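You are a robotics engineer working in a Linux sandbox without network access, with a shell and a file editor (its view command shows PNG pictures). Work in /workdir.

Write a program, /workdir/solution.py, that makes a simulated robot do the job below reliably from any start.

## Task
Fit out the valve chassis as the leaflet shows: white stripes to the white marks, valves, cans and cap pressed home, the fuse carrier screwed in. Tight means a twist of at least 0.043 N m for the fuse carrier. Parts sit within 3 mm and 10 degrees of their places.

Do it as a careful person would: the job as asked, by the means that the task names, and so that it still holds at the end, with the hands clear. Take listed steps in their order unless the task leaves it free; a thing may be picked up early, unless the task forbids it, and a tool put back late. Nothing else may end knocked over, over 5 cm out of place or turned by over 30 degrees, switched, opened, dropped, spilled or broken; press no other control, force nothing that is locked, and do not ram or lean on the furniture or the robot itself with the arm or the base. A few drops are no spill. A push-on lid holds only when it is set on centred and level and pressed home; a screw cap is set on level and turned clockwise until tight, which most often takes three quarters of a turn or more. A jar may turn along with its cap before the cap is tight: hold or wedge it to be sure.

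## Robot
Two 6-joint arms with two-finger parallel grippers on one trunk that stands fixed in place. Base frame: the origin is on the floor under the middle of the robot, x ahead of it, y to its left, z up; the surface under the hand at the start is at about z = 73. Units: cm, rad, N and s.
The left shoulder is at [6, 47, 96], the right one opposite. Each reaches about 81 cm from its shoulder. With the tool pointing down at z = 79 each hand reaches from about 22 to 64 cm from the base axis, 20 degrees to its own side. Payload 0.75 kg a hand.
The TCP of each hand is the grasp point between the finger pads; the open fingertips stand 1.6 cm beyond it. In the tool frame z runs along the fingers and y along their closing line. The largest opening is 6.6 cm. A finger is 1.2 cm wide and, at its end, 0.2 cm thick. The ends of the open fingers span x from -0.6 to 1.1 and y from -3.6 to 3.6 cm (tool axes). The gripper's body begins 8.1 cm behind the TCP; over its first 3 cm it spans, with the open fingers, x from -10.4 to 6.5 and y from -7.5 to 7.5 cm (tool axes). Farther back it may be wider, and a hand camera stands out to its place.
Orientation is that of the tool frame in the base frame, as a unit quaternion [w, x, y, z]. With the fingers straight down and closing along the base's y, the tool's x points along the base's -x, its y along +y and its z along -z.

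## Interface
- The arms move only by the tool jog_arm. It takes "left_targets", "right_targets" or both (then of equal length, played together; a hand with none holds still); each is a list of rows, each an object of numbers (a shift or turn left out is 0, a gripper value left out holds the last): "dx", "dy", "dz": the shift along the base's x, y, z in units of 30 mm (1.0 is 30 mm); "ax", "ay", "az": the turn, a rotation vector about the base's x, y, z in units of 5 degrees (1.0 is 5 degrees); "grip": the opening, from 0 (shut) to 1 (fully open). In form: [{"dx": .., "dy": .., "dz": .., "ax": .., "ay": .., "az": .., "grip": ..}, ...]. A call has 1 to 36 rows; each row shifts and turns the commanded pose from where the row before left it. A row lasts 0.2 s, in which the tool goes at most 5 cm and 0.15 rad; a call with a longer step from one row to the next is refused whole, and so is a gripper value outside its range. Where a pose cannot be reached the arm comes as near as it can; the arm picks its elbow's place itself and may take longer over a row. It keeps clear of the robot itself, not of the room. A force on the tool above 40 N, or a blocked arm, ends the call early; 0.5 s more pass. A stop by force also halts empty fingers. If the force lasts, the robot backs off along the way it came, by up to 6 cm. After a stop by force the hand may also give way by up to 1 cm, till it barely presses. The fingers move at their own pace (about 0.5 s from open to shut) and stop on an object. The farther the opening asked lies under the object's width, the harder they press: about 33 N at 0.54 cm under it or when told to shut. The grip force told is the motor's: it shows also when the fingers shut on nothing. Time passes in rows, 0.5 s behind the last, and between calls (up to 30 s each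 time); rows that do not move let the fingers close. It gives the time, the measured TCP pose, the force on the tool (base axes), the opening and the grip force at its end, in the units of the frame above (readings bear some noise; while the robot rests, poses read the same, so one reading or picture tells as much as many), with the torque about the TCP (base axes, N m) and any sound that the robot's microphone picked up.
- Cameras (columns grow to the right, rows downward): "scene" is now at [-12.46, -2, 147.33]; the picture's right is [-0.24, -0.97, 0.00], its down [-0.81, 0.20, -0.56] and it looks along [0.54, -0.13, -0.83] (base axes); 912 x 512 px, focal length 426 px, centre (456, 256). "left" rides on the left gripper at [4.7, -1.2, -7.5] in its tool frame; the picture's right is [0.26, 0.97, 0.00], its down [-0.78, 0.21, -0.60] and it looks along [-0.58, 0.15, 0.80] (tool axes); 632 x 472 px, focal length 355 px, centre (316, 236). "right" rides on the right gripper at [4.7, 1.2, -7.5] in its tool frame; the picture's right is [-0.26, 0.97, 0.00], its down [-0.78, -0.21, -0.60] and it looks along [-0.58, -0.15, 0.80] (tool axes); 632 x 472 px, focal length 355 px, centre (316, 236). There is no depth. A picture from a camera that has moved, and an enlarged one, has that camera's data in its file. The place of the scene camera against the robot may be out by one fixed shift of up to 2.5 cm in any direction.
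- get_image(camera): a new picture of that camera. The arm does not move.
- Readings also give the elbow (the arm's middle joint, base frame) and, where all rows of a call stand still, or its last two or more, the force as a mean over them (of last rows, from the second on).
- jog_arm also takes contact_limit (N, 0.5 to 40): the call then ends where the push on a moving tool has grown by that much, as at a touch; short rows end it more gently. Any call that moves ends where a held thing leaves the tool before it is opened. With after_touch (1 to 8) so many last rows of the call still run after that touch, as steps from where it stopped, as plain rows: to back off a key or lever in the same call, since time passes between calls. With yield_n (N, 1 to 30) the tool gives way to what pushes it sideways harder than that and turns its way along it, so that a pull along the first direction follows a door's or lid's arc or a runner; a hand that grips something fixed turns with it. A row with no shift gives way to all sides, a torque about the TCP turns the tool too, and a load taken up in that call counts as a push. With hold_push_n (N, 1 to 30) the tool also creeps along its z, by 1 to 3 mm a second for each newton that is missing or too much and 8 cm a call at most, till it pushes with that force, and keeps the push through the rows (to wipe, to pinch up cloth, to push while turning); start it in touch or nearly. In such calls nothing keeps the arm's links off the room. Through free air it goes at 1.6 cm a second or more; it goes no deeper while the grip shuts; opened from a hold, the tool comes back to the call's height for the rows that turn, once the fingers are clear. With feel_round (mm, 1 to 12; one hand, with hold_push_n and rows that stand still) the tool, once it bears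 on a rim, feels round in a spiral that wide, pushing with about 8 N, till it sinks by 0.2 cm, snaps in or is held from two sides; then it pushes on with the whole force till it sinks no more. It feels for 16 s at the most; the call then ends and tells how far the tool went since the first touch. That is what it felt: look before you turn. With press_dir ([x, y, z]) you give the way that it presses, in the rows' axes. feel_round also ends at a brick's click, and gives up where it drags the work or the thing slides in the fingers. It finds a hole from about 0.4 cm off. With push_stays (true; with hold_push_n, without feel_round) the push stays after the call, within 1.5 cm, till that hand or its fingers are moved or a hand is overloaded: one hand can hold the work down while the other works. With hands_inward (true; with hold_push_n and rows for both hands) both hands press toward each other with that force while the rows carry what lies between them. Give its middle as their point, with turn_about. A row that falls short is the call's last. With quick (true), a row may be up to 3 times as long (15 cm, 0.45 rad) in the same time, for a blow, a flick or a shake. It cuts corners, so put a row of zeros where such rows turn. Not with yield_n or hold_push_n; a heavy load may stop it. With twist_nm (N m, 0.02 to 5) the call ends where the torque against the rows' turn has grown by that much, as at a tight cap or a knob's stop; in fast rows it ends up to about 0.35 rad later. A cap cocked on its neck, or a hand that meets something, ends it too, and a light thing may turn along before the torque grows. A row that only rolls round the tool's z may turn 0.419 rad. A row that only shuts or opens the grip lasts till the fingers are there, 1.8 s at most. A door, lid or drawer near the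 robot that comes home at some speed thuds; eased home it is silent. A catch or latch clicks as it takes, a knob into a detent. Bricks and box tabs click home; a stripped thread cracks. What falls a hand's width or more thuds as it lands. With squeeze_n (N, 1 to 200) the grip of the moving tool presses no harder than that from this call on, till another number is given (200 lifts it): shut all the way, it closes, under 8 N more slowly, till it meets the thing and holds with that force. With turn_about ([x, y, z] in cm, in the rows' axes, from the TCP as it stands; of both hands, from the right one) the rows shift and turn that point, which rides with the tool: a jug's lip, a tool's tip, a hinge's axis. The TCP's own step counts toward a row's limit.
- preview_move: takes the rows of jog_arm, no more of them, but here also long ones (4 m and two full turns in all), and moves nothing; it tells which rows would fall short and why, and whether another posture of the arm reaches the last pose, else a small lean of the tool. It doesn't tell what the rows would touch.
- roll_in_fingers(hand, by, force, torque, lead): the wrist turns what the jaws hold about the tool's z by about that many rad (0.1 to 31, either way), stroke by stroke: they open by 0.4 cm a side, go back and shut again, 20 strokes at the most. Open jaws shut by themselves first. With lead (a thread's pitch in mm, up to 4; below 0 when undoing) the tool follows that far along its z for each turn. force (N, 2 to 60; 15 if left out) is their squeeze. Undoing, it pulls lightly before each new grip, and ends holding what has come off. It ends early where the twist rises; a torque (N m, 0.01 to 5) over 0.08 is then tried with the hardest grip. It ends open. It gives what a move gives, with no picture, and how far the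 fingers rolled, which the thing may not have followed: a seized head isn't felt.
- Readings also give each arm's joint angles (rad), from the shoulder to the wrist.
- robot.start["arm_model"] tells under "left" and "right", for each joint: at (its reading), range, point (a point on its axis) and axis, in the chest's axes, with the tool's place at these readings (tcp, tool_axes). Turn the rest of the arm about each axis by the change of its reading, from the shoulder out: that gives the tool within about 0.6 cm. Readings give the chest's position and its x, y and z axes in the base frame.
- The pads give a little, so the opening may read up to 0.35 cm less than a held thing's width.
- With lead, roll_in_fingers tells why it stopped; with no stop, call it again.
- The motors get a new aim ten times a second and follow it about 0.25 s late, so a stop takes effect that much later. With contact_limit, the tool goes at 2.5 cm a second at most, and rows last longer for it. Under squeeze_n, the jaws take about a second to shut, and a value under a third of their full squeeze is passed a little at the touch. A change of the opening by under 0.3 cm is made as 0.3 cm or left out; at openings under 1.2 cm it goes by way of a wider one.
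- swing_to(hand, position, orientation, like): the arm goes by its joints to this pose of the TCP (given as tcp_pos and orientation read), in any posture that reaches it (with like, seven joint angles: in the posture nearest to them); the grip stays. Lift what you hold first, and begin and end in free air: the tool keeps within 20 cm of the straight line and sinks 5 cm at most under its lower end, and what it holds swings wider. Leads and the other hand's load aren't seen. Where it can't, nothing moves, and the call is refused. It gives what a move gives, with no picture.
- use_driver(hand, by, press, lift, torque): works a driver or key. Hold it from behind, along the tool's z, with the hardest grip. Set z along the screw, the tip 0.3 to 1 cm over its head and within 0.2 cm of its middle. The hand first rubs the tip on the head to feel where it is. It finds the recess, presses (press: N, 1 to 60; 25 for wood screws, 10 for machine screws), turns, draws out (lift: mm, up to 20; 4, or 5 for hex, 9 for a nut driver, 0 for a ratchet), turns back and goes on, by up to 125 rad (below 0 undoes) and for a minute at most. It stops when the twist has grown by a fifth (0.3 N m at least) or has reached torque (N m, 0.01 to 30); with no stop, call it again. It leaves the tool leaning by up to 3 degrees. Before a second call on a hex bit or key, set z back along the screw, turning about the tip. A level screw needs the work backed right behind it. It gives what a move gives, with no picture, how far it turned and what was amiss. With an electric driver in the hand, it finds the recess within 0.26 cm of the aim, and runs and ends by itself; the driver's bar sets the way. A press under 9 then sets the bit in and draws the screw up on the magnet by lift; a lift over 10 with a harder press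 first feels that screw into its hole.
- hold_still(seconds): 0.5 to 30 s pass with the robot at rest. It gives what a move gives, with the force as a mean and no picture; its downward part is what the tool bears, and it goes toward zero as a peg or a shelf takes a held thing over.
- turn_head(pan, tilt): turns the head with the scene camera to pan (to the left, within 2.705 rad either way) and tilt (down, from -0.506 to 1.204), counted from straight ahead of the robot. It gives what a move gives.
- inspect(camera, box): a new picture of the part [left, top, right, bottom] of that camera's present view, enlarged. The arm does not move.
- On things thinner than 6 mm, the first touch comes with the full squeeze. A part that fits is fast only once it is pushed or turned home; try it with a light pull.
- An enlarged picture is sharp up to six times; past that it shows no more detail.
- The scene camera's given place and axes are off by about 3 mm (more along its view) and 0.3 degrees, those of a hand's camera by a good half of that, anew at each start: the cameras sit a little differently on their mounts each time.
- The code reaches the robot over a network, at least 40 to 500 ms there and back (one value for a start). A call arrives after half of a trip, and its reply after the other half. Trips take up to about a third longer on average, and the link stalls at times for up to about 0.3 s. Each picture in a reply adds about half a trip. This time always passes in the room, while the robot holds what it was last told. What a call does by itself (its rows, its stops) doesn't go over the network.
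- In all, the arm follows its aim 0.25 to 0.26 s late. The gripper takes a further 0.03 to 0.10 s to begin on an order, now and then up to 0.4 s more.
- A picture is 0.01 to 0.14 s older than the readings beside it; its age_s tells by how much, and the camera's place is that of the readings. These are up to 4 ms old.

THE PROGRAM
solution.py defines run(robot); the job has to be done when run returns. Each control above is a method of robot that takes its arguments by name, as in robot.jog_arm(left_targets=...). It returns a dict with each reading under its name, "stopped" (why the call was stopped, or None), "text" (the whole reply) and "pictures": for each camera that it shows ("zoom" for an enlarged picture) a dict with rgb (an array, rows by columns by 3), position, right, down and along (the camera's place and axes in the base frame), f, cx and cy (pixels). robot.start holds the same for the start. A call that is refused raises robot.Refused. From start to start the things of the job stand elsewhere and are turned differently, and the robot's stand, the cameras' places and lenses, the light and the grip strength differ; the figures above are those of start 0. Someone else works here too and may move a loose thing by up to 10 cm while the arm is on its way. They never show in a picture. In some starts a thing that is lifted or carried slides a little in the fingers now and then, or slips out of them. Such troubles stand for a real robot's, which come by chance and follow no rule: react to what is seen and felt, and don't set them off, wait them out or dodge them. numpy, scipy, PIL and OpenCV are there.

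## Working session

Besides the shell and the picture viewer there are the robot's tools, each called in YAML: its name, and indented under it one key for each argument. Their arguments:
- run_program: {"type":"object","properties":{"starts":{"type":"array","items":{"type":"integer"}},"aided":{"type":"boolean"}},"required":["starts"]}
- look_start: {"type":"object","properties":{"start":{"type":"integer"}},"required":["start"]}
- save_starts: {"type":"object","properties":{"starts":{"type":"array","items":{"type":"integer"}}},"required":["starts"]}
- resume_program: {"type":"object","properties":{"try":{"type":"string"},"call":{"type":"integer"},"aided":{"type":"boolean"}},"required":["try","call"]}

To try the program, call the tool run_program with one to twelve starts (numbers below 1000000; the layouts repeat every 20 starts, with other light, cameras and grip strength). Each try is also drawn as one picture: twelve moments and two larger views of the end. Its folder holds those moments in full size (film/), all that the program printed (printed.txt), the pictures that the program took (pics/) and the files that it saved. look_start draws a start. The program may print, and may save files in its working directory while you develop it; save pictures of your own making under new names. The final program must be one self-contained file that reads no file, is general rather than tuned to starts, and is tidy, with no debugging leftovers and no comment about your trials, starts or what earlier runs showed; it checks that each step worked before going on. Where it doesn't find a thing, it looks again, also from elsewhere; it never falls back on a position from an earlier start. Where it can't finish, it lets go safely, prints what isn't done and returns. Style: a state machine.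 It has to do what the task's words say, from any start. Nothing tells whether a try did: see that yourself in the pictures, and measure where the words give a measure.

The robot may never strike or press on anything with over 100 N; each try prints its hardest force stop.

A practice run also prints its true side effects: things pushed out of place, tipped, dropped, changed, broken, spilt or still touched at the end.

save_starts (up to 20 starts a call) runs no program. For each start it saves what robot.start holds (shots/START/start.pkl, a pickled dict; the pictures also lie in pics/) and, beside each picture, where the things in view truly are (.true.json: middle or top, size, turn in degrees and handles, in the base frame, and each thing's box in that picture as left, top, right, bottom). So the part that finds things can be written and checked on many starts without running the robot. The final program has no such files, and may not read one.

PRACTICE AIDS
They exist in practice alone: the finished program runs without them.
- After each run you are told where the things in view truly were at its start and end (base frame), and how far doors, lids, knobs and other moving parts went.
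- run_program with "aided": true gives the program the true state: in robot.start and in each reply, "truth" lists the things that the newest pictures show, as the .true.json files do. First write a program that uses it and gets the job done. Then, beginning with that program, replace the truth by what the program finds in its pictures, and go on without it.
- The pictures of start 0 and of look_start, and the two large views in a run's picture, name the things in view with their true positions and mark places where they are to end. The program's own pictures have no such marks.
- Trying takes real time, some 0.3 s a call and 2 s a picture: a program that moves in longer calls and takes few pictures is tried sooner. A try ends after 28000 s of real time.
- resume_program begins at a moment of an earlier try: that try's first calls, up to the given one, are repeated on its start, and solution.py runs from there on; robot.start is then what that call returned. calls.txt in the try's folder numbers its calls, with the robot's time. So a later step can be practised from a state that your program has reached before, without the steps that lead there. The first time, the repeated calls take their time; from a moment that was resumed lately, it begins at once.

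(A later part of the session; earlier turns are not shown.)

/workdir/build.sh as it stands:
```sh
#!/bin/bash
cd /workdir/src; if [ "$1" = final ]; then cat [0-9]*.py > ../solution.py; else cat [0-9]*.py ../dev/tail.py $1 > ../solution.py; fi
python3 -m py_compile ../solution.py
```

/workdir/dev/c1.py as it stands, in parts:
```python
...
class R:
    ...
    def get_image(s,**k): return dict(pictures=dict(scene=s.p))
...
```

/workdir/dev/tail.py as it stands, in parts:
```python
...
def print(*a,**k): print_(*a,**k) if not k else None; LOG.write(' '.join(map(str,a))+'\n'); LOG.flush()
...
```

View /tmp/m.png

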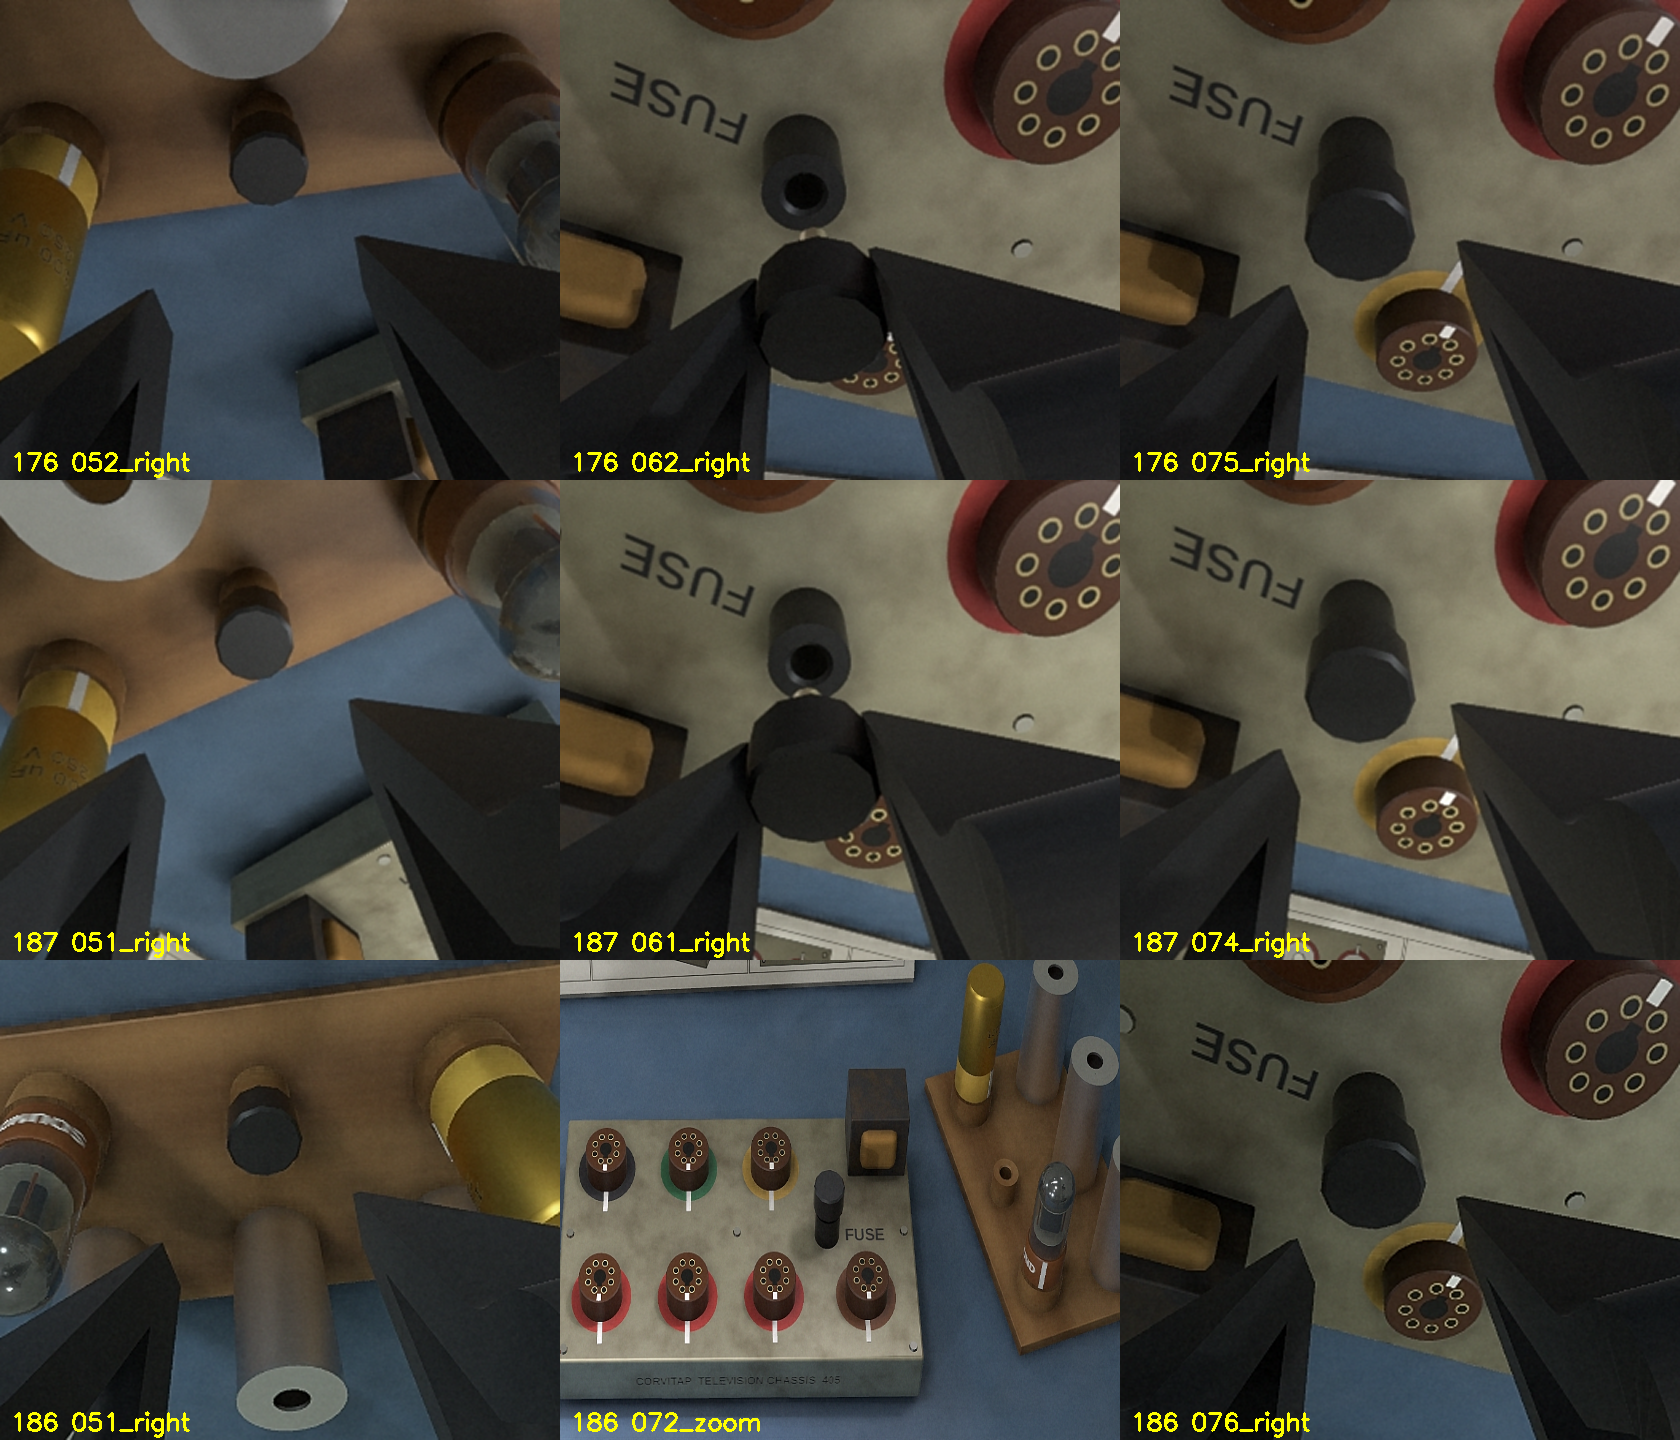

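```bash
cd /workdir; cp solution.py bak/final_038.py; cat > solution.py <<'E'
def run(robot):
    print(robot.start["text"][:1500])
    r=robot.get_image(camera="right")
    print([(t['centre'],t['tilt']) for t in r.get('truth',[]) if 'fuse' in t['name']])
E
```

```text
(no output)
```

resume_program:
  try: "038_start176"
  call: 47
  aided: true

```text
start 176: the program ran to its end; ended at 109 s after 1 calls; force stops 0; side effects: vc fuse is still touched; picture: runs/039_start176/film.png
truly, at the start (base frame, cm): fuse carrier middle [54.9, -26.8, 75.3], turned 65.0 degrees; black valve middle [61.8, 15.1, 79.2], turned -108.0 degrees; green valve middle [58.9, 21.2, 78.4], turned -48.0 degrees; plug-in capacitor middle [60.8, -29.6, 78.3], turned -80.0 degrees; white top cap middle [38.4, 31.6, 73.8], turned 53.0 degrees; red valve middle [48.8, 15.7, 77.6], turned -68.0 degrees; red valve middle [52.3, 21.5, 77.6], turned -133.0 degrees; red valve middle [55.3, 15.4, 77.6], turned -83.0 degrees; screening can middle [46.3, -29.3, 77.7], turned 65.0 degrees; screening can middle [52.3, -32.2, 77.7], turned 65.0 degrees; screening can middle [58.4, -35.1, 77.7], turned 65.0 degrees; brown valve middle [49.0, -24.0, 78.1], turned -145.0 degrees; valve chassis middle [52.3, -3.0, 76.7], turned -90.0 degrees; valve stand middle [55.4, 18.4, 74.2], turned -93.0 degrees; small valve stand middle [53.6, -29.5, 74.2], turned -115.0 degrees
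truly, at the end (base frame, cm): fuse carrier middle [52.1, -9.4, 81.1], turned 23.0 degrees; black valve middle [61.8, 15.1, 79.2], turned -108.0 degrees; green valve middle [58.9, 21.2, 78.4], turned -48.0 degrees; plug-in capacitor middle [60.8, -29.6, 78.3], turned -81.0 degrees; white top cap middle [38.4, 31.6, 73.8], turned 53.0 degrees; red valve middle [48.8, 15.7, 77.6], turned -68.0 degrees; red valve middle [52.3, 21.5, 77.6], turned -133.0 degrees; red valve middle [55.3, 15.4, 77.6], turned -83.0 degrees; screening can middle [46.3, -29.3, 77.7], turned 64.0 degrees; screening can middle [52.3, -32.2, 77.7], turned 64.0 degrees; screening can middle [58.4, -35.1, 77.7], turned 64.0 degrees; brown valve middle [49.1, -24.0, 78.1], turned -146.0 degrees; valve chassis middle [52.3, -3.0, 76.7], turned -90.0 degrees; small valve stand middle [53.6, -29.5, 74.2], turned -116.0 degrees; leaflet middle [80.0, -9.7, 86.3], turned -82.0 degrees; valve stand middle [55.4, 18.4, 74.2], turned -93.0 degrees
time_s: 108.2
left_tcp_pos: [33.85, 41.9, 97.67]
left_orientation: [0.079, -0.022, 0.997, 0.0]
left_force: [-0.3, -0.2, 0.6]
left_torque: [-0.01, -0.02, 0.01]
left_opening: 6.6
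left_grip_force: 0.1
left_joint angles: [0.206, -0.307, 0.0, 2.182, -0.04, 1.114, 0.262]
left_elbow: [2.7, 47.71, 126.4]
right_tcp_pos: [52.15, -9.45, 82.83]
right_orientation: [0.099, -0.352, 0.931, 0.023]
right_force: [-1.1, -0.1, 0.5]
right_torque: [0.07, -0.07, 0.05]
right_opening: 2.02
right_grip_force: 32.9
right_joint angles: [0.689, 0.869, 0.0, 0.988, -0.023, 1.086, -0.024]
right_elbow: [26.62, -29.99, 110.8]
right joints allow a turn about the tool's z of: [2.967, -2.967]
chest position: [-0.01, 0.01, 96.0]
chest axes: [[1.0, 0.0, 0.0], [0.0, 1.0, 0.0], [0.0, 0.0, 1.0]]
head pan, tilt: [0.002, 0.867]
[([52.1, -9.4, 81.1], 1)]
```

resume_program:
  try: "038_start176"
  call: 49
  aided: true

```text
start 176: the program ran to its end; ended at 111 s after 1 calls; force stops 0; side effects: vc fuse is still touched; picture: runs/040_start176/film.png
truly, at the start (base frame, cm): fuse carrier middle [54.9, -26.8, 75.3], turned 65.0 degrees; black valve middle [61.8, 15.1, 79.2], turned -108.0 degrees; green valve middle [58.9, 21.2, 78.4], turned -48.0 degrees; plug-in capacitor middle [60.8, -29.6, 78.3], turned -80.0 degrees; white top cap middle [38.4, 31.6, 73.8], turned 53.0 degrees; red valve middle [48.8, 15.7, 77.6], turned -68.0 degrees; red valve middle [52.3, 21.5, 77.6], turned -133.0 degrees; red valve middle [55.3, 15.4, 77.6], turned -83.0 degrees; screening can middle [46.3, -29.3, 77.7], turned 65.0 degrees; screening can middle [52.3, -32.2, 77.7], turned 65.0 degrees; screening can middle [58.4, -35.1, 77.7], turned 65.0 degrees; brown valve middle [49.0, -24.0, 78.1], turned -145.0 degrees; valve chassis middle [52.3, -3.0, 76.7], turned -90.0 degrees; valve stand middle [55.4, 18.4, 74.2], turned -93.0 degrees; small valve stand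 middle [53.6, -29.5, 74.2], turned -115.0 degrees
truly, at the end (base frame, cm): fuse carrier middle [52.1, -9.7, 80.8], turned 27.0 degrees; black valve middle [61.8, 15.1, 79.2], turned -108.0 degrees; green valve middle [58.9, 21.2, 78.4], turned -48.0 degrees; plug-in capacitor middle [60.8, -29.6, 78.3], turned -81.0 degrees; white top cap middle [38.4, 31.6, 73.8], turned 53.0 degrees; red valve middle [48.8, 15.7, 77.6], turned -68.0 degrees; red valve middle [52.3, 21.5, 77.6], turned -133.0 degrees; red valve middle [55.3, 15.4, 77.6], turned -83.0 degrees; screening can middle [46.3, -29.3, 77.7], turned 64.0 degrees; screening can middle [52.3, -32.2, 77.7], turned 64.0 degrees; screening can middle [58.4, -35.1, 77.7], turned 64.0 degrees; brown valve middle [49.1, -24.0, 78.1], turned -146.0 degrees; valve chassis middle [52.3, -3.0, 76.7], turned -90.0 degrees; small valve stand middle [53.6, -29.5, 74.2], turned -116.0 degrees; leaflet middle [80.0, -9.7, 86.3], turned -82.0 degrees; valve stand middle [55.4, 18.4, 74.2], turned -93.0 degrees
time_s: 110.5
left_tcp_pos: [33.84, 41.9, 97.66]
left_orientation: [0.079, -0.021, 0.997, 0.0]
left_force: [-0.3, -0.2, 0.6]
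left_torque: [-0.01, -0.01, 0.01]
left_opening: 6.6
left_grip_force: 0.1
left_joint angles: [0.206, -0.307, 0.0, 2.183, -0.04, 1.114, 0.262]
left_elbow: [2.7, 47.71, 126.4]
right_tcp_pos: [52.19, -9.73, 82.23]
right_orientation: [0.095, -0.352, 0.931, 0.021]
right_force: [-2.9, -1.6, 0.6]
right_torque: [0.06, -0.08, 0.05]
right_opening: 2.02
right_grip_force: 32.9
right_joint angles: [0.686, 0.874, 0.0, 0.997, -0.023, 1.077, -0.03]
right_elbow: [26.82, -29.99, 110.7]
right joints allow a turn about the tool's z of: [2.967, -2.967]
chest position: [-0.01, 0.01, 96.0]
chest axes: [[1.0, 0.0, 0.0], [0.0, 1.0, 0.0], [0.0, 0.0, 1.0]]
head pan, tilt: [0.002, 0.867]
[([52.1, -9.7, 80.8], 0)]
```

```bash
cd /workdir; ./build.sh final; cmp solution.py bak/final_038.py && echo restored
```

```text
restored
```

run_program:
  starts: [188,189,190,191,192,193,194,195,196,197,198,199]

```text
start 188: the program ran to its end; ended at 1110 s after 603 calls; force stops 0; side effects: none; picture: runs/041_start188/film.png
truly, at the start (base frame, cm): fuse carrier middle [52.6, -24.9, 75.3], turned 63.0 degrees; black valve middle [64.8, 15.4, 79.2], turned -112.0 degrees; green valve middle [62.3, 21.8, 78.4], turned -52.0 degrees; plug-in capacitor middle [58.4, -27.8, 78.3], turned -82.0 degrees; white top cap middle [57.1, 33.6, 73.8], turned 86.0 degrees; red valve middle [51.9, 16.9, 77.6], turned -72.0 degrees; red valve middle [55.8, 22.5, 77.6], turned -137.0 degrees; red valve middle [58.3, 16.2, 77.6], turned -87.0 degrees; screening can middle [43.9, -27.2, 77.7], turned 63.0 degrees; screening can middle [49.9, -30.2, 77.7], turned 63.0 degrees; screening can middle [55.9, -33.3, 77.7], turned 63.0 degrees; brown valve middle [46.8, -21.9, 78.1], turned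 -147.0 degrees; valve chassis middle [52.3, -3.0, 76.7], turned -90.0 degrees; small valve stand middle [51.3, -27.5, 74.2], turned -117.0 degrees; valve stand middle [58.7, 19.2, 74.2], turned -97.0 degrees
truly, at the end (base frame, cm): fuse carrier middle [52.1, -9.6, 78.2], turned 55.0 degrees; black valve middle [56.5, 6.8, 81.8], turned -90.0 degrees; green valve middle [56.5, 0.6, 80.9], turned -90.0 degrees; plug-in capacitor middle [56.5, -5.6, 80.8], turned -90.0 degrees; white top cap middle [56.5, 6.8, 87.1], turned 63.0 degrees; red valve middle [48.3, -5.6, 80.1], turned -91.0 degrees; red valve middle [48.3, 0.6, 80.1], turned -92.0 degrees; red valve middle [48.3, 6.8, 80.1], turned -90.0 degrees; screening can middle [48.3, 6.8, 80.3], turned 112.0 degrees; screening can middle [48.3, 0.6, 80.3], turned 117.0 degrees; screening can middle [48.3, -5.6, 80.3], turned 90.0 degrees; brown valve middle [48.3, -12.2, 80.6], turned -89.0 degrees; scrap tray middle [51.8, 49.0, 74.2], turned -90.0 degrees; new winding middle [47.8, 61.0, 74.7], turned 90.0 degrees; small valve stand middle [51.3, -27.5, 74.2], turned -117.0 degrees; valve stand middle [58.7, 19.2, 74.2], turned -96.0 degrees
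The chassis is fitted out.

start 189: the program ran to its end; ended at 920 s after 552 calls; force stops 0; side effects: none; picture: runs/041_start189/film.png
truly, at the start (base frame, cm): fuse carrier middle [57.1, -25.9, 75.3], turned 121.0 degrees; black valve middle [55.3, 16.4, 79.2], turned -114.0 degrees; green valve middle [53.1, 22.8, 78.4], turned -54.0 degrees; plug-in capacitor middle [62.7, -22.5, 78.3], turned -24.0 degrees; white top cap middle [42.6, 32.0, 73.8], turned 90.0 degrees; red valve middle [42.5, 18.4, 77.6], turned -74.0 degrees; red valve middle [46.6, 23.9, 77.6], turned -139.0 degrees; red valve middle [48.9, 17.4, 77.6], turned -89.0 degrees; screening can middle [54.5, -34.5, 77.7], turned 121.0 degrees; screening can middle [60.2, -31.0, 77.7], turned 121.0 degrees; screening can middle [65.9, -27.6, 77.7], turned 121.0 degrees; brown valve middle [51.5, -29.3, 78.1], turned -89.0 degrees; small valve stand middle [58.7, -28.5, 74.2], turned -59.0 degrees; valve chassis middle [52.3, -3.0, 76.7], turned -90.0 degrees; valve stand middle [49.4, 20.4, 74.2], turned -99.0 degrees
truly, at the end (base frame, cm): fuse carrier middle [52.0, -9.6, 78.2], turned -22.0 degrees; black valve middle [56.5, 6.7, 81.8], turned -91.0 degrees; green valve middle [56.5, 0.5, 80.9], turned -90.0 degrees; plug-in capacitor middle [56.4, -5.7, 80.8], turned -89.0 degrees; white top cap middle [56.5, 6.7, 87.1], turned 94.0 degrees; red valve middle [48.2, -5.6, 80.1], turned -91.0 degrees; red valve middle [48.3, 0.6, 80.1], turned -91.0 degrees; red valve middle [48.3, 6.8, 80.1], turned -90.0 degrees; screening can middle [48.3, 6.8, 80.3], turned 133.0 degrees; screening can middle [48.3, 0.6, 80.3], turned -180.0 degrees; screening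 can middle [48.2, -5.6, 80.3], turned 146.0 degrees; brown valve middle [48.2, -12.2, 80.6], turned -89.0 degrees; scrap tray middle [51.8, 49.0, 74.2], turned -90.0 degrees; new winding middle [47.8, 61.0, 74.7], turned 90.0 degrees; valve stand middle [49.4, 20.4, 74.2], turned -99.0 degrees; small valve stand middle [58.5, -28.5, 74.2], turned -59.0 degrees
The chassis is fitted out.

start 190: the program ran to its end; ended at 1009 s after 558 calls; force stops 0; side effects: none; picture: runs/041_start190/film.png
truly, at the start (base frame, cm): fuse carrier middle [55.7, -25.0, 75.3], turned 83.0 degrees; black valve middle [64.2, 15.1, 79.2], turned -114.0 degrees; green valve middle [61.9, 21.5, 78.4], turned -54.0 degrees; plug-in capacitor middle [62.1, -25.8, 78.3], turned -62.0 degrees; white top cap middle [59.9, 31.2, 73.8], turned 71.0 degrees; red valve middle [51.3, 17.1, 77.6], turned -74.0 degrees; red valve middle [55.4, 22.5, 77.6], turned -139.0 degrees; red valve middle [57.8, 16.1, 77.6], turned -89.0 degrees; screening can middle [48.3, -30.2, 77.7], turned 83.0 degrees; screening can middle [55.0, -31.0, 77.7], turned 83.0 degrees; screening can middle [61.6, -31.7, 77.7], turned 83.0 degrees; brown valve middle [49.2, -24.3, 78.1], turned -127.0 degrees; small valve stand middle [55.3, -28.0, 74.2], turned -97.0 degrees; valve chassis middle [52.3, -3.0, 76.7], turned -90.0 degrees
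truly, at the end (base frame, cm): fuse carrier middle [52.1, -9.6, 78.2], turned 50.0 degrees; black valve middle [56.5, 6.8, 81.8], turned -91.0 degrees; green valve middle [56.5, 0.6, 80.9], turned -91.0 degrees; plug-in capacitor middle [56.5, -5.6, 80.8], turned -90.0 degrees; white top cap middle [56.5, 6.8, 87.1], turned 49.0 degrees; red valve middle [48.3, -5.6, 80.1], turned -91.0 degrees; red valve middle [48.3, 0.6, 80.1], turned -91.0 degrees; red valve middle [48.3, 6.8, 80.1], turned -90.0 degrees; screening can middle [48.3, 6.8, 80.3], turned 105.0 degrees; screening can middle [48.3, 0.6, 80.3], turned 142.0 degrees; screening can middle [48.3, -5.6, 80.3], turned 114.0 degrees; brown valve middle [48.3, -12.2, 80.6], turned -94.0 degrees; scrap tray middle [51.8, 49.0, 74.2], turned -90.0 degrees; new winding middle [47.8, 61.0, 74.7], turned 90.0 degrees; small valve stand middle [55.3, -28.0, 74.2], turned -97.0 degrees; valve stand middle [58.0, 19.2, 74.2], turned -98.0 degrees
The chassis is fitted out.

start 191: the program ran to its end; ended at 949 s after 524 calls; force stops 0; side effects: none; picture: runs/041_start191/film.png
truly, at the start (base frame, cm): fuse carrier middle [51.6, -23.3, 75.3], turned 103.0 degrees; black valve middle [51.5, 18.6, 79.2], turned -102.0 degrees; green valve middle [48.0, 24.4, 78.4], turned -42.0 degrees; plug-in capacitor middle [57.9, -21.8, 78.3], turned -42.0 degrees; white top cap middle [50.3, 32.1, 73.8], turned 95.0 degrees; red valve middle [38.5, 18.0, 77.6], turned -62.0 degrees; red valve middle [41.4, 24.1, 77.6], turned -127.0 degrees; red valve middle [45.0, 18.3, 77.6], turned -77.0 degrees; screening can middle [46.4, -30.7, 77.7], turned 103.0 degrees; screening can middle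 [53.0, -29.1, 77.7], turned 103.0 degrees; screening can middle [59.5, -27.6, 77.7], turned 103.0 degrees; brown valve middle [45.3, -24.8, 78.1], turned -107.0 degrees; small valve stand middle [52.3, -26.2, 74.2], turned -77.0 degrees; valve chassis middle [52.3, -3.0, 76.7], turned -90.0 degrees; valve stand middle [44.8, 21.3, 74.2], turned -87.0 degrees
truly, at the end (base frame, cm): fuse carrier middle [52.1, -9.6, 78.2], turned 45.0 degrees; black valve middle [56.5, 6.8, 81.8], turned -90.0 degrees; green valve middle [56.5, 0.6, 80.9], turned -91.0 degrees; plug-in capacitor middle [56.5, -5.6, 80.8], turned -90.0 degrees; white top cap middle [56.5, 6.8, 87.1], turned 75.0 degrees; red valve middle [48.3, -5.6, 80.1], turned -89.0 degrees; red valve middle [48.3, 0.6, 80.1], turned -89.0 degrees; red valve middle [48.3, 6.8, 80.1], turned -90.0 degrees; screening can middle [48.3, 6.8, 80.3], turned 121.0 degrees; screening can middle [48.3, 0.6, 80.3], turned 166.0 degrees; screening can middle [48.3, -5.6, 80.3], turned 124.0 degrees; brown valve middle [48.3, -12.2, 80.6], turned -90.0 degrees; scrap tray middle [51.8, 49.0, 74.2], turned -90.0 degrees; new winding middle [47.8, 61.0, 74.7], turned 90.0 degrees; valve stand middle [45.1, 21.0, 74.2], turned -87.0 degrees; small valve stand middle [52.2, -26.2, 74.2], turned -77.0 degrees
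The chassis is fitted out.

start 192: the program ran to its end; ended at 897 s after 539 calls; force stops 0; side effects: none; picture: runs/041_start192/film.png
truly, at the start (base frame, cm): fuse carrier middle [51.7, -23.8, 75.3], turned 107.0 degrees; black valve middle [53.2, 14.9, 79.2], turned -112.0 degrees; green valve middle [50.7, 21.2, 78.4], turned -52.0 degrees; plug-in capacitor middle [57.9, -21.9, 78.3], turned -38.0 degrees; white top cap middle [41.6, 31.3, 73.8], turned 108.0 degrees; red valve middle [40.3, 16.4, 77.6], turned -72.0 degrees; red valve middle [44.2, 22.0, 77.6], turned -137.0 degrees; red valve middle [46.7, 15.7, 77.6], turned -87.0 degrees; screening can middle [47.1, -31.5, 77.7], turned 107.0 degrees; screening can middle [53.5, -29.5, 77.7], turned 107.0 degrees; screening can middle [59.9, -27.6, 77.7], turned 107.0 degrees; brown valve middle [45.5, -25.7, 78.1], turned -103.0 degrees; valve stand middle [47.1, 18.7, 74.2], turned -97.0 degrees; valve chassis middle [52.3, -3.0, 76.7], turned -90.0 degrees; small valve stand middle [52.6, -26.7, 74.2], turned -73.0 degrees
truly, at the end (base frame, cm): fuse carrier middle [52.1, -9.6, 78.2], turned -87.0 degrees; black valve middle [56.5, 6.8, 81.8], turned -90.0 degrees; green valve middle [56.5, 0.6, 80.9], turned -90.0 degrees; plug-in capacitor middle [56.5, -5.6, 80.8], turned -90.0 degrees; white top cap middle [56.5, 6.8, 87.1], turned 113.0 degrees; red valve middle [48.3, -5.6, 80.1], turned -90.0 degrees; red valve middle [48.3, 0.6, 80.1], turned -90.0 degrees; red valve middle [48.3, 6.8, 80.1], turned -90.0 degrees; screening can middle [48.3, 6.8, 80.3], turned 128.0 degrees; screening can middle [48.3, 0.6, 80.3], turned -174.0 degrees; screening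 can middle [48.3, -5.6, 80.3], turned 130.0 degrees; brown valve middle [48.3, -12.2, 80.6], turned -88.0 degrees; scrap tray middle [51.8, 49.0, 74.2], turned -90.0 degrees; new winding middle [47.8, 61.0, 74.7], turned 90.0 degrees; small valve stand middle [52.7, -26.6, 74.2], turned -73.0 degrees; valve stand middle [47.1, 18.7, 74.2], turned -97.0 degrees
The chassis is fitted out.

start 193: the program ran to its end; ended at 985 s after 600 calls; force stops 0; side effects: none; picture: runs/041_start193/film.png
truly, at the start (base frame, cm): fuse carrier middle [53.4, -26.4, 75.3], turned 77.0 degrees; black valve middle [52.0, 14.9, 79.2], turned -117.0 degrees; green valve middle [50.2, 21.5, 78.4], turned -57.0 degrees; plug-in capacitor middle [59.7, -27.8, 78.3], turned -68.0 degrees; white top cap middle [63.2, 30.2, 73.8], turned 63.0 degrees; red valve middle [39.3, 17.6, 77.6], turned -77.0 degrees; red valve middle [43.7, 22.8, 77.6], turned -142.0 degrees; red valve middle [45.7, 16.3, 77.6], turned -92.0 degrees; screening can middle [45.5, -30.7, 77.7], turned 77.0 degrees; screening can middle [52.0, -32.2, 77.7], turned 77.0 degrees; screening can middle [58.5, -33.7, 77.7], turned 77.0 degrees; brown valve middle [47.0, -24.9, 78.1], turned -133.0 degrees; small valve stand middle [52.7, -29.3, 74.2], turned -103.0 degrees; valve stand middle [46.3, 19.2, 74.2], turned -102.0 degrees; valve chassis middle [52.3, -3.0, 76.7], turned -90.0 degrees
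truly, at the end (base frame, cm): fuse carrier middle [52.1, -9.6, 78.2], turned 30.0 degrees; black valve middle [56.5, 6.8, 81.8], turned -90.0 degrees; green valve middle [56.5, 0.6, 80.9], turned -91.0 degrees; plug-in capacitor middle [56.5, -5.6, 80.8], turned -90.0 degrees; white top cap middle [56.5, 6.8, 87.1], turned 38.0 degrees; red valve middle [48.3, -5.6, 80.1], turned -90.0 degrees; red valve middle [48.3, 0.6, 80.1], turned -90.0 degrees; red valve middle [48.3, 6.8, 80.1], turned -90.0 degrees; screening can middle [48.3, 6.8, 80.3], turned 99.0 degrees; screening can middle [48.3, 0.6, 80.3], turned 131.0 degrees; screening can middle [48.3, -5.6, 80.3], turned 109.0 degrees; brown valve middle [48.3, -12.2, 80.6], turned -90.0 degrees; scrap tray middle [51.8, 49.0, 74.2], turned -90.0 degrees; new winding middle [47.8, 61.0, 74.7], turned 90.0 degrees; small valve stand middle [52.7, -29.3, 74.2], turned -103.0 degrees; valve stand middle [46.4, 19.2, 74.2], turned -102.0 degrees
The chassis is fitted out.

start 194: the program ran to its end; ended at 988 s after 544 calls; force stops 0; side effects: none; picture: runs/041_start194/film.png
truly, at the start (base frame, cm): fuse carrier middle [52.5, -24.6, 75.3], turned 102.0 degrees; black valve middle [64.1, 16.6, 79.2], turned -113.0 degrees; green valve middle [61.8, 23.0, 78.4], turned -53.0 degrees; plug-in capacitor middle [58.8, -23.3, 78.3], turned -43.0 degrees; white top cap middle [43.4, 28.2, 73.8], turned 128.0 degrees; red valve middle [51.3, 18.4, 77.6], turned -73.0 degrees; red valve middle [55.3, 23.9, 77.6], turned -138.0 degrees; red valve middle [57.7, 17.5, 77.6], turned -88.0 degrees; screening can middle [47.1, -31.8, 77.7], turned 102.0 degrees; screening can middle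 [53.7, -30.5, 77.7], turned 102.0 degrees; screening can middle [60.2, -29.1, 77.7], turned 102.0 degrees; brown valve middle [46.1, -25.9, 78.1], turned -108.0 degrees; small valve stand middle [53.1, -27.5, 74.2], turned -78.0 degrees; valve chassis middle [52.3, -3.0, 76.7], turned -90.0 degrees; valve stand middle [58.1, 20.5, 74.2], turned -98.0 degrees
truly, at the end (base frame, cm): fuse carrier middle [52.1, -9.6, 78.2], turned -170.0 degrees; black valve middle [56.5, 6.8, 81.8], turned -90.0 degrees; green valve middle [56.5, 0.6, 80.9], turned -91.0 degrees; plug-in capacitor middle [56.5, -5.6, 80.8], turned -90.0 degrees; white top cap middle [56.5, 6.8, 87.1], turned 135.0 degrees; red valve middle [48.3, -5.6, 80.1], turned -90.0 degrees; red valve middle [48.3, 0.6, 80.1], turned -91.0 degrees; red valve middle [48.3, 6.8, 80.1], turned -91.0 degrees; screening can middle [48.3, 6.8, 80.3], turned 126.0 degrees; screening can middle [48.3, 0.6, 80.3], turned 162.0 degrees; screening can middle [48.3, -5.6, 80.3], turned 122.0 degrees; brown valve middle [48.3, -12.2, 80.6], turned -89.0 degrees; scrap tray middle [51.8, 49.0, 74.2], turned -90.0 degrees; new winding middle [47.8, 61.0, 74.7], turned 90.0 degrees; small valve stand middle [53.3, -27.4, 74.2], turned -79.0 degrees; valve stand middle [58.1, 20.5, 74.2], turned -98.0 degrees
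The chassis is fitted out.

start 195: the program ran to its end; ended at 954 s after 541 calls; force stops 0; side effects: none; picture: runs/041_start195/film.png
truly, at the start (base frame, cm): fuse carrier middle [55.8, -26.2, 75.3], turned 78.0 degrees; black valve middle [60.4, 17.3, 79.2], turned -96.0 degrees; green valve middle [56.3, 22.7, 78.4], turned -36.0 degrees; plug-in capacitor middle [62.2, -27.6, 78.3], turned -67.0 degrees; white top cap middle [38.2, 28.1, 73.8], turned 113.0 degrees; red valve middle [47.6, 15.2, 77.6], turned -56.0 degrees; red valve middle [49.8, 21.6, 77.6], turned -121.0 degrees; red valve middle [54.0, 16.2, 77.6], turned -71.0 degrees; screening can middle [48.0, -30.7, 77.7], turned 78.0 degrees; screening can middle [54.5, -32.1, 77.7], turned 78.0 degrees; screening can middle [61.1, -33.5, 77.7], turned 78.0 degrees; brown valve middle [49.5, -24.8, 78.1], turned -132.0 degrees; new winding middle [47.8, 61.0, 74.7], turned 90.0 degrees; small valve stand middle [55.2, -29.2, 74.2], turned -102.0 degrees; transformer frame middle [50.8, 78.0, 78.3], turned -90.0 degrees; burnt winding middle [57.8, 61.0, 74.7], turned 90.0 degrees
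truly, at the end (base frame, cm): fuse carrier middle [52.0, -9.6, 78.2], turned 54.0 degrees; black valve middle [56.5, 6.7, 81.8], turned -90.0 degrees; green valve middle [56.5, 0.5, 80.9], turned -90.0 degrees; plug-in capacitor middle [56.4, -5.7, 80.8], turned -90.0 degrees; white top cap middle [56.5, 6.7, 87.1], turned 126.0 degrees; red valve middle [48.2, -5.6, 80.1], turned -90.0 degrees; red valve middle [48.3, 0.6, 80.1], turned -91.0 degrees; red valve middle [48.3, 6.8, 80.1], turned -90.0 degrees; screening can middle [48.3, 6.8, 80.3], turned 98.0 degrees; screening can middle [48.3, 0.6, 80.3], turned 128.0 degrees; screening can middle [48.2, -5.6, 80.3], turned 109.0 degrees; brown valve middle [48.2, -12.2, 80.6], turned -89.0 degrees; scrap tray middle [51.8, 49.0, 74.2], turned -90.0 degrees; new winding middle [47.8, 61.0, 74.7], turned 90.0 degrees; small valve stand middle [55.1, -29.2, 74.2], turned -102.0 degrees; valve stand middle [53.3, 19.4, 74.2], turned -81.0 degrees
The chassis is fitted out.

start 196: the program ran to its end; ended at 923 s after 559 calls; force stops 0; side effects: none; picture: runs/041_start196/film.png
truly, at the start (base frame, cm): fuse carrier middle [54.9, -26.8, 75.3], turned 64.0 degrees; black valve middle [61.8, 15.0, 79.2], turned -108.0 degrees; green valve middle [58.9, 21.2, 78.4], turned -48.0 degrees; plug-in capacitor middle [60.7, -29.6, 78.3], turned -81.0 degrees; white top cap middle [38.4, 31.6, 73.8], turned 52.0 degrees; red valve middle [48.8, 15.7, 77.6], turned -68.0 degrees; red valve middle [52.3, 21.5, 77.6], turned -133.0 degrees; red valve middle [55.3, 15.4, 77.6], turned -83.0 degrees; screening can middle [46.3, -29.3, 77.7], turned 64.0 degrees; screening can middle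 [52.3, -32.2, 77.7], turned 64.0 degrees; screening can middle [58.3, -35.1, 77.7], turned 64.0 degrees; brown valve middle [49.0, -24.0, 78.1], turned -146.0 degrees; valve chassis middle [52.3, -3.0, 76.7], turned -90.0 degrees; valve stand middle [55.4, 18.4, 74.2], turned -93.0 degrees; small valve stand middle [53.6, -29.5, 74.2], turned -116.0 degrees
truly, at the end (base frame, cm): fuse carrier middle [52.0, -9.6, 78.2], turned 13.0 degrees; black valve middle [56.5, 6.7, 81.8], turned -91.0 degrees; green valve middle [56.5, 0.5, 80.9], turned -91.0 degrees; plug-in capacitor middle [56.4, -5.7, 80.8], turned -90.0 degrees; white top cap middle [56.5, 6.7, 87.1], turned 69.0 degrees; red valve middle [48.2, -5.6, 80.1], turned -91.0 degrees; red valve middle [48.3, 0.6, 80.1], turned -91.0 degrees; red valve middle [48.3, 6.8, 80.1], turned -90.0 degrees; screening can middle [48.3, 6.8, 80.3], turned 121.0 degrees; screening can middle [48.3, 0.6, 80.3], turned 118.0 degrees; screening can middle [48.2, -5.6, 80.3], turned 95.0 degrees; brown valve middle [48.2, -12.2, 80.6], turned -89.0 degrees; scrap tray middle [51.8, 49.0, 74.2], turned -90.0 degrees; new winding middle [47.8, 61.0, 74.7], turned 90.0 degrees; small valve stand middle [53.4, -29.6, 74.2], turned -115.0 degrees; valve stand middle [55.5, 18.3, 74.2], turned -93.0 degrees
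The chassis is fitted out.

start 197: the program ran to its end; ended at 1144 s after 574 calls; force stops 0; side effects: none; picture: runs/041_start197/film.png
truly, at the start (base frame, cm): fuse carrier middle [59.8, -26.5, 75.3], turned 105.0 degrees; black valve middle [64.5, 18.1, 79.2], turned -102.0 degrees; green valve middle [60.9, 23.9, 78.4], turned -42.0 degrees; plug-in capacitor middle [66.1, -24.8, 78.3], turned -40.0 degrees; white top cap middle [39.9, 20.9, 73.8], turned 95.0 degrees; red valve middle [51.5, 17.3, 77.6], turned -62.0 degrees; red valve middle [54.3, 23.5, 77.6], turned -127.0 degrees; red valve middle [58.0, 17.7, 77.6], turned -77.0 degrees; screening can middle [54.9, -34.0, 77.7], turned 105.0 degrees; screening can middle [61.4, -32.3, 77.7], turned 105.0 degrees; screening can middle [67.9, -30.5, 77.7], turned 105.0 degrees; brown valve middle [53.6, -28.2, 78.1], turned -105.0 degrees; valve chassis middle [52.3, -3.0, 76.7], turned -90.0 degrees; small valve stand middle [60.6, -29.4, 74.2], turned -75.0 degrees; valve stand middle [57.8, 20.7, 74.2], turned -87.0 degrees
truly, at the end (base frame, cm): fuse carrier middle [52.1, -9.6, 78.2], turned 33.0 degrees; black valve middle [56.5, 6.8, 81.8], turned -91.0 degrees; green valve middle [56.5, 0.6, 80.9], turned -89.0 degrees; plug-in capacitor middle [56.5, -5.6, 80.8], turned -90.0 degrees; white top cap middle [56.5, 6.8, 87.1], turned 94.0 degrees; red valve middle [48.3, -5.6, 80.1], turned -91.0 degrees; red valve middle [48.3, 0.6, 80.1], turned -91.0 degrees; red valve middle [48.3, 6.8, 80.1], turned -90.0 degrees; screening can middle [48.3, 6.8, 80.3], turned 128.0 degrees; screening can middle [48.3, 0.6, 80.3], turned 151.0 degrees; screening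 can middle [48.3, -5.6, 80.3], turned 135.0 degrees; brown valve middle [48.3, -12.2, 80.6], turned -90.0 degrees; scrap tray middle [51.8, 49.0, 74.2], turned -90.0 degrees; new winding middle [47.8, 61.0, 74.7], turned 90.0 degrees; small valve stand middle [60.5, -29.4, 74.2], turned -75.0 degrees; burnt winding middle [57.8, 61.0, 74.7], turned 90.0 degrees
The chassis is fitted out.

start 198: the program ran to its end; ended at 1021 s after 585 calls; force stops 0; side effects: none; picture: runs/041_start198/film.png
truly, at the start (base frame, cm): fuse carrier middle [59.6, -21.6, 75.3], turned 97.0 degrees; black valve middle [55.4, 17.7, 79.2], turned -98.0 degrees; green valve middle [51.5, 23.3, 78.4], turned -38.0 degrees; plug-in capacitor middle [66.0, -20.8, 78.3], turned -48.0 degrees; white top cap middle [54.5, 29.9, 73.8], turned 122.0 degrees; red valve middle [42.5, 16.2, 77.6], turned -58.0 degrees; red valve middle [45.0, 22.6, 77.6], turned -123.0 degrees; red valve middle [48.9, 17.0, 77.6], turned -73.0 degrees; screening can middle [53.7, -28.4, 77.7], turned 97.0 degrees; screening can middle [60.3, -27.6, 77.7], turned 97.0 degrees; screening can middle [67.0, -26.8, 77.7], turned 97.0 degrees; brown valve middle [53.1, -22.4, 78.1], turned -113.0 degrees; valve stand middle [48.6, 20.0, 74.2], turned -83.0 degrees; small valve stand middle [59.9, -24.6, 74.2], turned -83.0 degrees; valve chassis middle [52.3, -3.0, 76.7], turned -90.0 degrees
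truly, at the end (base frame, cm): fuse carrier middle [52.1, -9.6, 78.2], turned -8.0 degrees; black valve middle [56.5, 6.8, 81.8], turned -90.0 degrees; green valve middle [56.5, 0.6, 80.9], turned -90.0 degrees; plug-in capacitor middle [56.5, -5.6, 80.8], turned -90.0 degrees; white top cap middle [56.5, 6.8, 87.1], turned 102.0 degrees; red valve middle [48.3, -5.6, 80.1], turned -91.0 degrees; red valve middle [48.3, 0.6, 80.1], turned -91.0 degrees; red valve middle [48.3, 6.8, 80.1], turned -90.0 degrees; screening can middle [48.3, 6.8, 80.3], turned 115.0 degrees; screening can middle [48.3, 0.6, 80.3], turned 148.0 degrees; screening can middle [48.3, -5.6, 80.3], turned 121.0 degrees; brown valve middle [48.3, -12.2, 80.6], turned -89.0 degrees; scrap tray middle [51.8, 49.0, 74.2], turned -90.0 degrees; new winding middle [47.8, 61.0, 74.7], turned 90.0 degrees; valve stand middle [48.7, 19.8, 74.2], turned -83.0 degrees; small valve stand middle [59.8, -24.6, 74.2], turned -83.0 degrees
Setback: the jaws missed the white cap.
The chassis is fitted out.

start 199: the program ran to its end; ended at 917 s after 556 calls; force stops 1, the hardest at 40 N; side effects: none; picture: runs/041_start199/film.png
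truly, at the start (base frame, cm): fuse carrier middle [51.8, -26.2, 75.3], turned 70.0 degrees; black valve middle [68.3, 16.6, 79.2], turned -107.0 degrees; green valve middle [65.3, 22.7, 78.4], turned -47.0 degrees; plug-in capacitor middle [57.9, -28.4, 78.3], turned -75.0 degrees; white top cap middle [44.2, 33.3, 73.8], turned 117.0 degrees; red valve middle [55.3, 17.1, 77.6], turned -67.0 degrees; red valve middle [58.7, 23.0, 77.6], turned -132.0 degrees; red valve middle [61.8, 16.9, 77.6], turned -82.0 degrees; screening can middle [43.4, -29.5, 77.7], turned 70.0 degrees; screening can middle [49.7, -31.8, 77.7], turned 70.0 degrees; screening can middle [56.0, -34.1, 77.7], turned 70.0 degrees; brown valve middle [45.7, -23.9, 78.1], turned -140.0 degrees; valve chassis middle [52.3, -3.0, 76.7], turned -90.0 degrees; small valve stand middle [50.8, -29.0, 74.2], turned -110.0 degrees; valve stand middle [61.9, 19.9, 74.2], turned -92.0 degrees
truly, at the end (base frame, cm): fuse carrier middle [52.1, -9.6, 78.2], turned -101.0 degrees; black valve middle [56.5, 6.8, 81.8], turned -90.0 degrees; green valve middle [56.5, 0.6, 80.9], turned -90.0 degrees; plug-in capacitor middle [56.5, -5.6, 80.8], turned -97.0 degrees; white top cap middle [56.5, 6.8, 87.1], turned 98.0 degrees; red valve middle [48.3, -5.6, 80.1], turned -91.0 degrees; red valve middle [48.3, 0.6, 80.1], turned -91.0 degrees; red valve middle [48.3, 6.8, 80.1], turned -90.0 degrees; screening can middle [48.3, 6.8, 80.3], turned 132.0 degrees; screening can middle [48.3, 0.6, 80.3], turned 122.0 degrees; screening can middle [48.3, -5.6, 80.3], turned 95.0 degrees; brown valve middle [48.3, -12.2, 80.6], turned -89.0 degrees; scrap tray middle [51.8, 49.0, 74.2], turned -90.0 degrees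; small valve stand middle [50.8, -29.0, 74.2], turned -111.0 degrees; new winding middle [47.8, 61.0, 74.7], turned 90.0 degrees; burnt winding middle [57.8, 61.0, 74.7], turned 90.0 degrees
The chassis is fitted out.
```

```bash
cd /workdir/runs; for s in 198 199; do ls 041_start$s/pics | grep png | sed -n 20,52p | sed 's/.png//' | tr '\n' ' '; echo; grep -v "jog_arm$" 041_start$s/calls.txt | awk '{printf "%s %s | ", $1,$4} END{print ""}' | sed 's/get_image/img/g' | cut -c200-900; done; cat 041_start199/printed.txt
```

```text
048_zoom 051_right 065_right 141_right 153_right 174_left 176_left 185_left 212_left 222_left 248_left 260_zoom 261_zoom 262_zoom 264_left 273_left 289_left 291_left 302_left 324_left 336_left 361_left 363_left 372_left 399_right 408_right 467_right 478_right 531_right 542_right 592_right 594_right 603_right 
7 swing_to | 38 inspect | 40 img | 51 img | 113 swing_to | 115 img | 125 img | 142 swing_to | 144 img | 146 img | 154 img | 179 img | 188 img | 212 img | 222 swing_to | 223 inspect | 224 inspect | 225 inspect | 227 img | 235 img | 250 img | 252 img | 262 img | 283 img | 294 img | 318 img | 320 img | 328 img | 352 swing_to | 354 img | 362 img | 419 img | 430 img | 481 img | 491 img | 540 img | 542 img | 550 img | 576 swing_to | 577 inspect | 578 inspect | 579 inspect | 580 inspect | 581 inspect | 582 inspect | 583 inspect | 584 inspect | 585 inspect | 
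048_zoom 051_right 063_right 139_right 148_right 150_right 157_right 165_right 188_left 191_left 202_left 224_left 236_left 263_left 272_left 290_left 292_left 301_left 321_left 329_left 354_left 357_left 366_left 393_right 403_right 460_right 469_right 507_right 516_right 564_right 566_right 577_right 579_right 
7 swing_to | 38 inspect | 40 img | 50 img | 111 swing_to | 113 img | 121 img | 123 img | 130 img | 137 img | 156 swing_to | 158 img | 160 img | 170 img | 191 img | 202 img | 227 img | 235 img | 252 img | 254 img | 262 img | 281 img | 289 img | 313 img | 315 img | 324 img | 348 swing_to | 350 img | 359 img | 414 img | 422 img | 459 img | 467 img | 514 img | 516 img | 526 img | 528 img | 547 swing_to | 548 inspect | 549 inspect | 550 inspect | 551 inspect | 552 inspect | 553 inspect | 554 inspect | 555 inspect | 556 inspect | 
The chassis is fitted out.
```

```bash
cd /workdir && cmp solution.py bak/final_038.py && echo same && wc -l solution.py && python3 -c "import ast;ast.parse(open('solution.py').read());print('parses')" && grep -nE "open\(|pickle|truth|imwrite|\.save\(" solution.py; ls runs | tail -30; echo; cat runs/041_start198/printed.txt | tail -40; echo ------; cat runs/041_start199/printed.txt | tail -40
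```

```text
same
1603 solution.py
parses
037_start172
037_start173
037_start174
037_start175
038_start176
038_start177
038_start178
038_start179
038_start180
038_start181
038_start182
038_start183
038_start184
038_start185
038_start186
038_start187
039_start176
040_start176
041_start188
041_start189
041_start190
041_start191
041_start192
041_start193
041_start194
041_start195
041_start196
041_start197
041_start198
041_start199

Setback: the jaws missed the white cap.
The chassis is fitted out.
------
The chassis is fitted out.
```

```bash
cd /workdir && ls runs/041_start198 runs/041_start199 && sed -n 240,270p runs/041_start198/calls.txt | cut -c1-220; echo -----; sed -n 130,185p runs/041_start199/calls.txt | cut -c1-220
```

```text
runs/041_start198:
calls.txt
film
film.png
pics
printed.txt
solution.py

runs/041_start199:
calls.txt
film
film.png
pics
printed.txt
solution.py
240 458.8 s jog_arm
241 460.3 s jog_arm
242 461.7 s jog_arm
243 463.2 s jog_arm
244 464.6 s jog_arm
245 466.1 s jog_arm
246 467.6 s jog_arm
247 468.6 s jog_arm
248 470.5 s jog_arm
249 474.7 s jog_arm
250 474.9 s get_image
251 477.9 s jog_arm
252 478.0 s get_image
253 480.5 s jog_arm
254 482.7 s jog_arm
255 484.6 s jog_arm
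256 486.2 s jog_arm
257 487.9 s jog_arm
258 488.9 s jog_arm
259 489.8 s jog_arm
260 492.2 s jog_arm
261 496.1 s jog_arm
262 496.3 s get_image
263 498.2 s jog_arm
264 499.9 s jog_arm
265 501.6 s jog_arm
266 503.2 s jog_arm
267 504.7 s jog_arm
268 506.1 s jog_arm
269 507.6 s jog_arm
270 509.0 s jog_arm
-----
130 253.6 s get_image
131 255.5 s jog_arm
132 257.0 s jog_arm
133 258.4 s jog_arm
134 259.7 s jog_arm
135 261.1 s jog_arm
136 263.0 s jog_arm
137 263.1 s get_image
138 265.1 s jog_arm
139 266.6 s jog_arm
140 268.0 s jog_arm
141 269.3 s jog_arm
142 270.7 s jog_arm
143 272.0 s jog_arm
144 273.4 s jog_arm
145 274.7 s jog_arm
146 276.1 s jog_arm
147 277.4 s jog_arm
148 278.8 s jog_arm
149 280.1 s jog_arm
150 281.5 s jog_arm
151 282.8 s jog_arm
152 284.1 s jog_arm
153 284.9 s jog_arm
154 286.6 s jog_arm
155 291.6 s jog_arm
156 292.4 s swing_to
157 297.0 s jog_arm
158 297.0 s get_image
159 299.2 s jog_arm
160 299.3 s get_image
161 301.6 s jog_arm
162 303.7 s jog_arm
163 305.7 s jog_arm
164 307.2 s jog_arm
165 308.8 s jog_arm
166 309.7 s jog_arm
167 310.5 s jog_arm
168 312.8 s jog_arm
169 317.6 s jog_arm
170 317.7 s get_image
171 319.6 s jog_arm
172 321.3 s jog_arm
173 322.8 s jog_arm
174 324.4 s jog_arm
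175 325.7 s jog_arm
176 327.1 s jog_arm
177 328.4 s jog_arm
178 329.8 s jog_arm
179 331.1 s jog_arm
180 332.5 s jog_arm
181 333.8 s jog_arm
182 335.2 s jog_arm
183 336.5 s jog_arm
184 337.9 s jog_arm
185 339.2 s jog_arm
```

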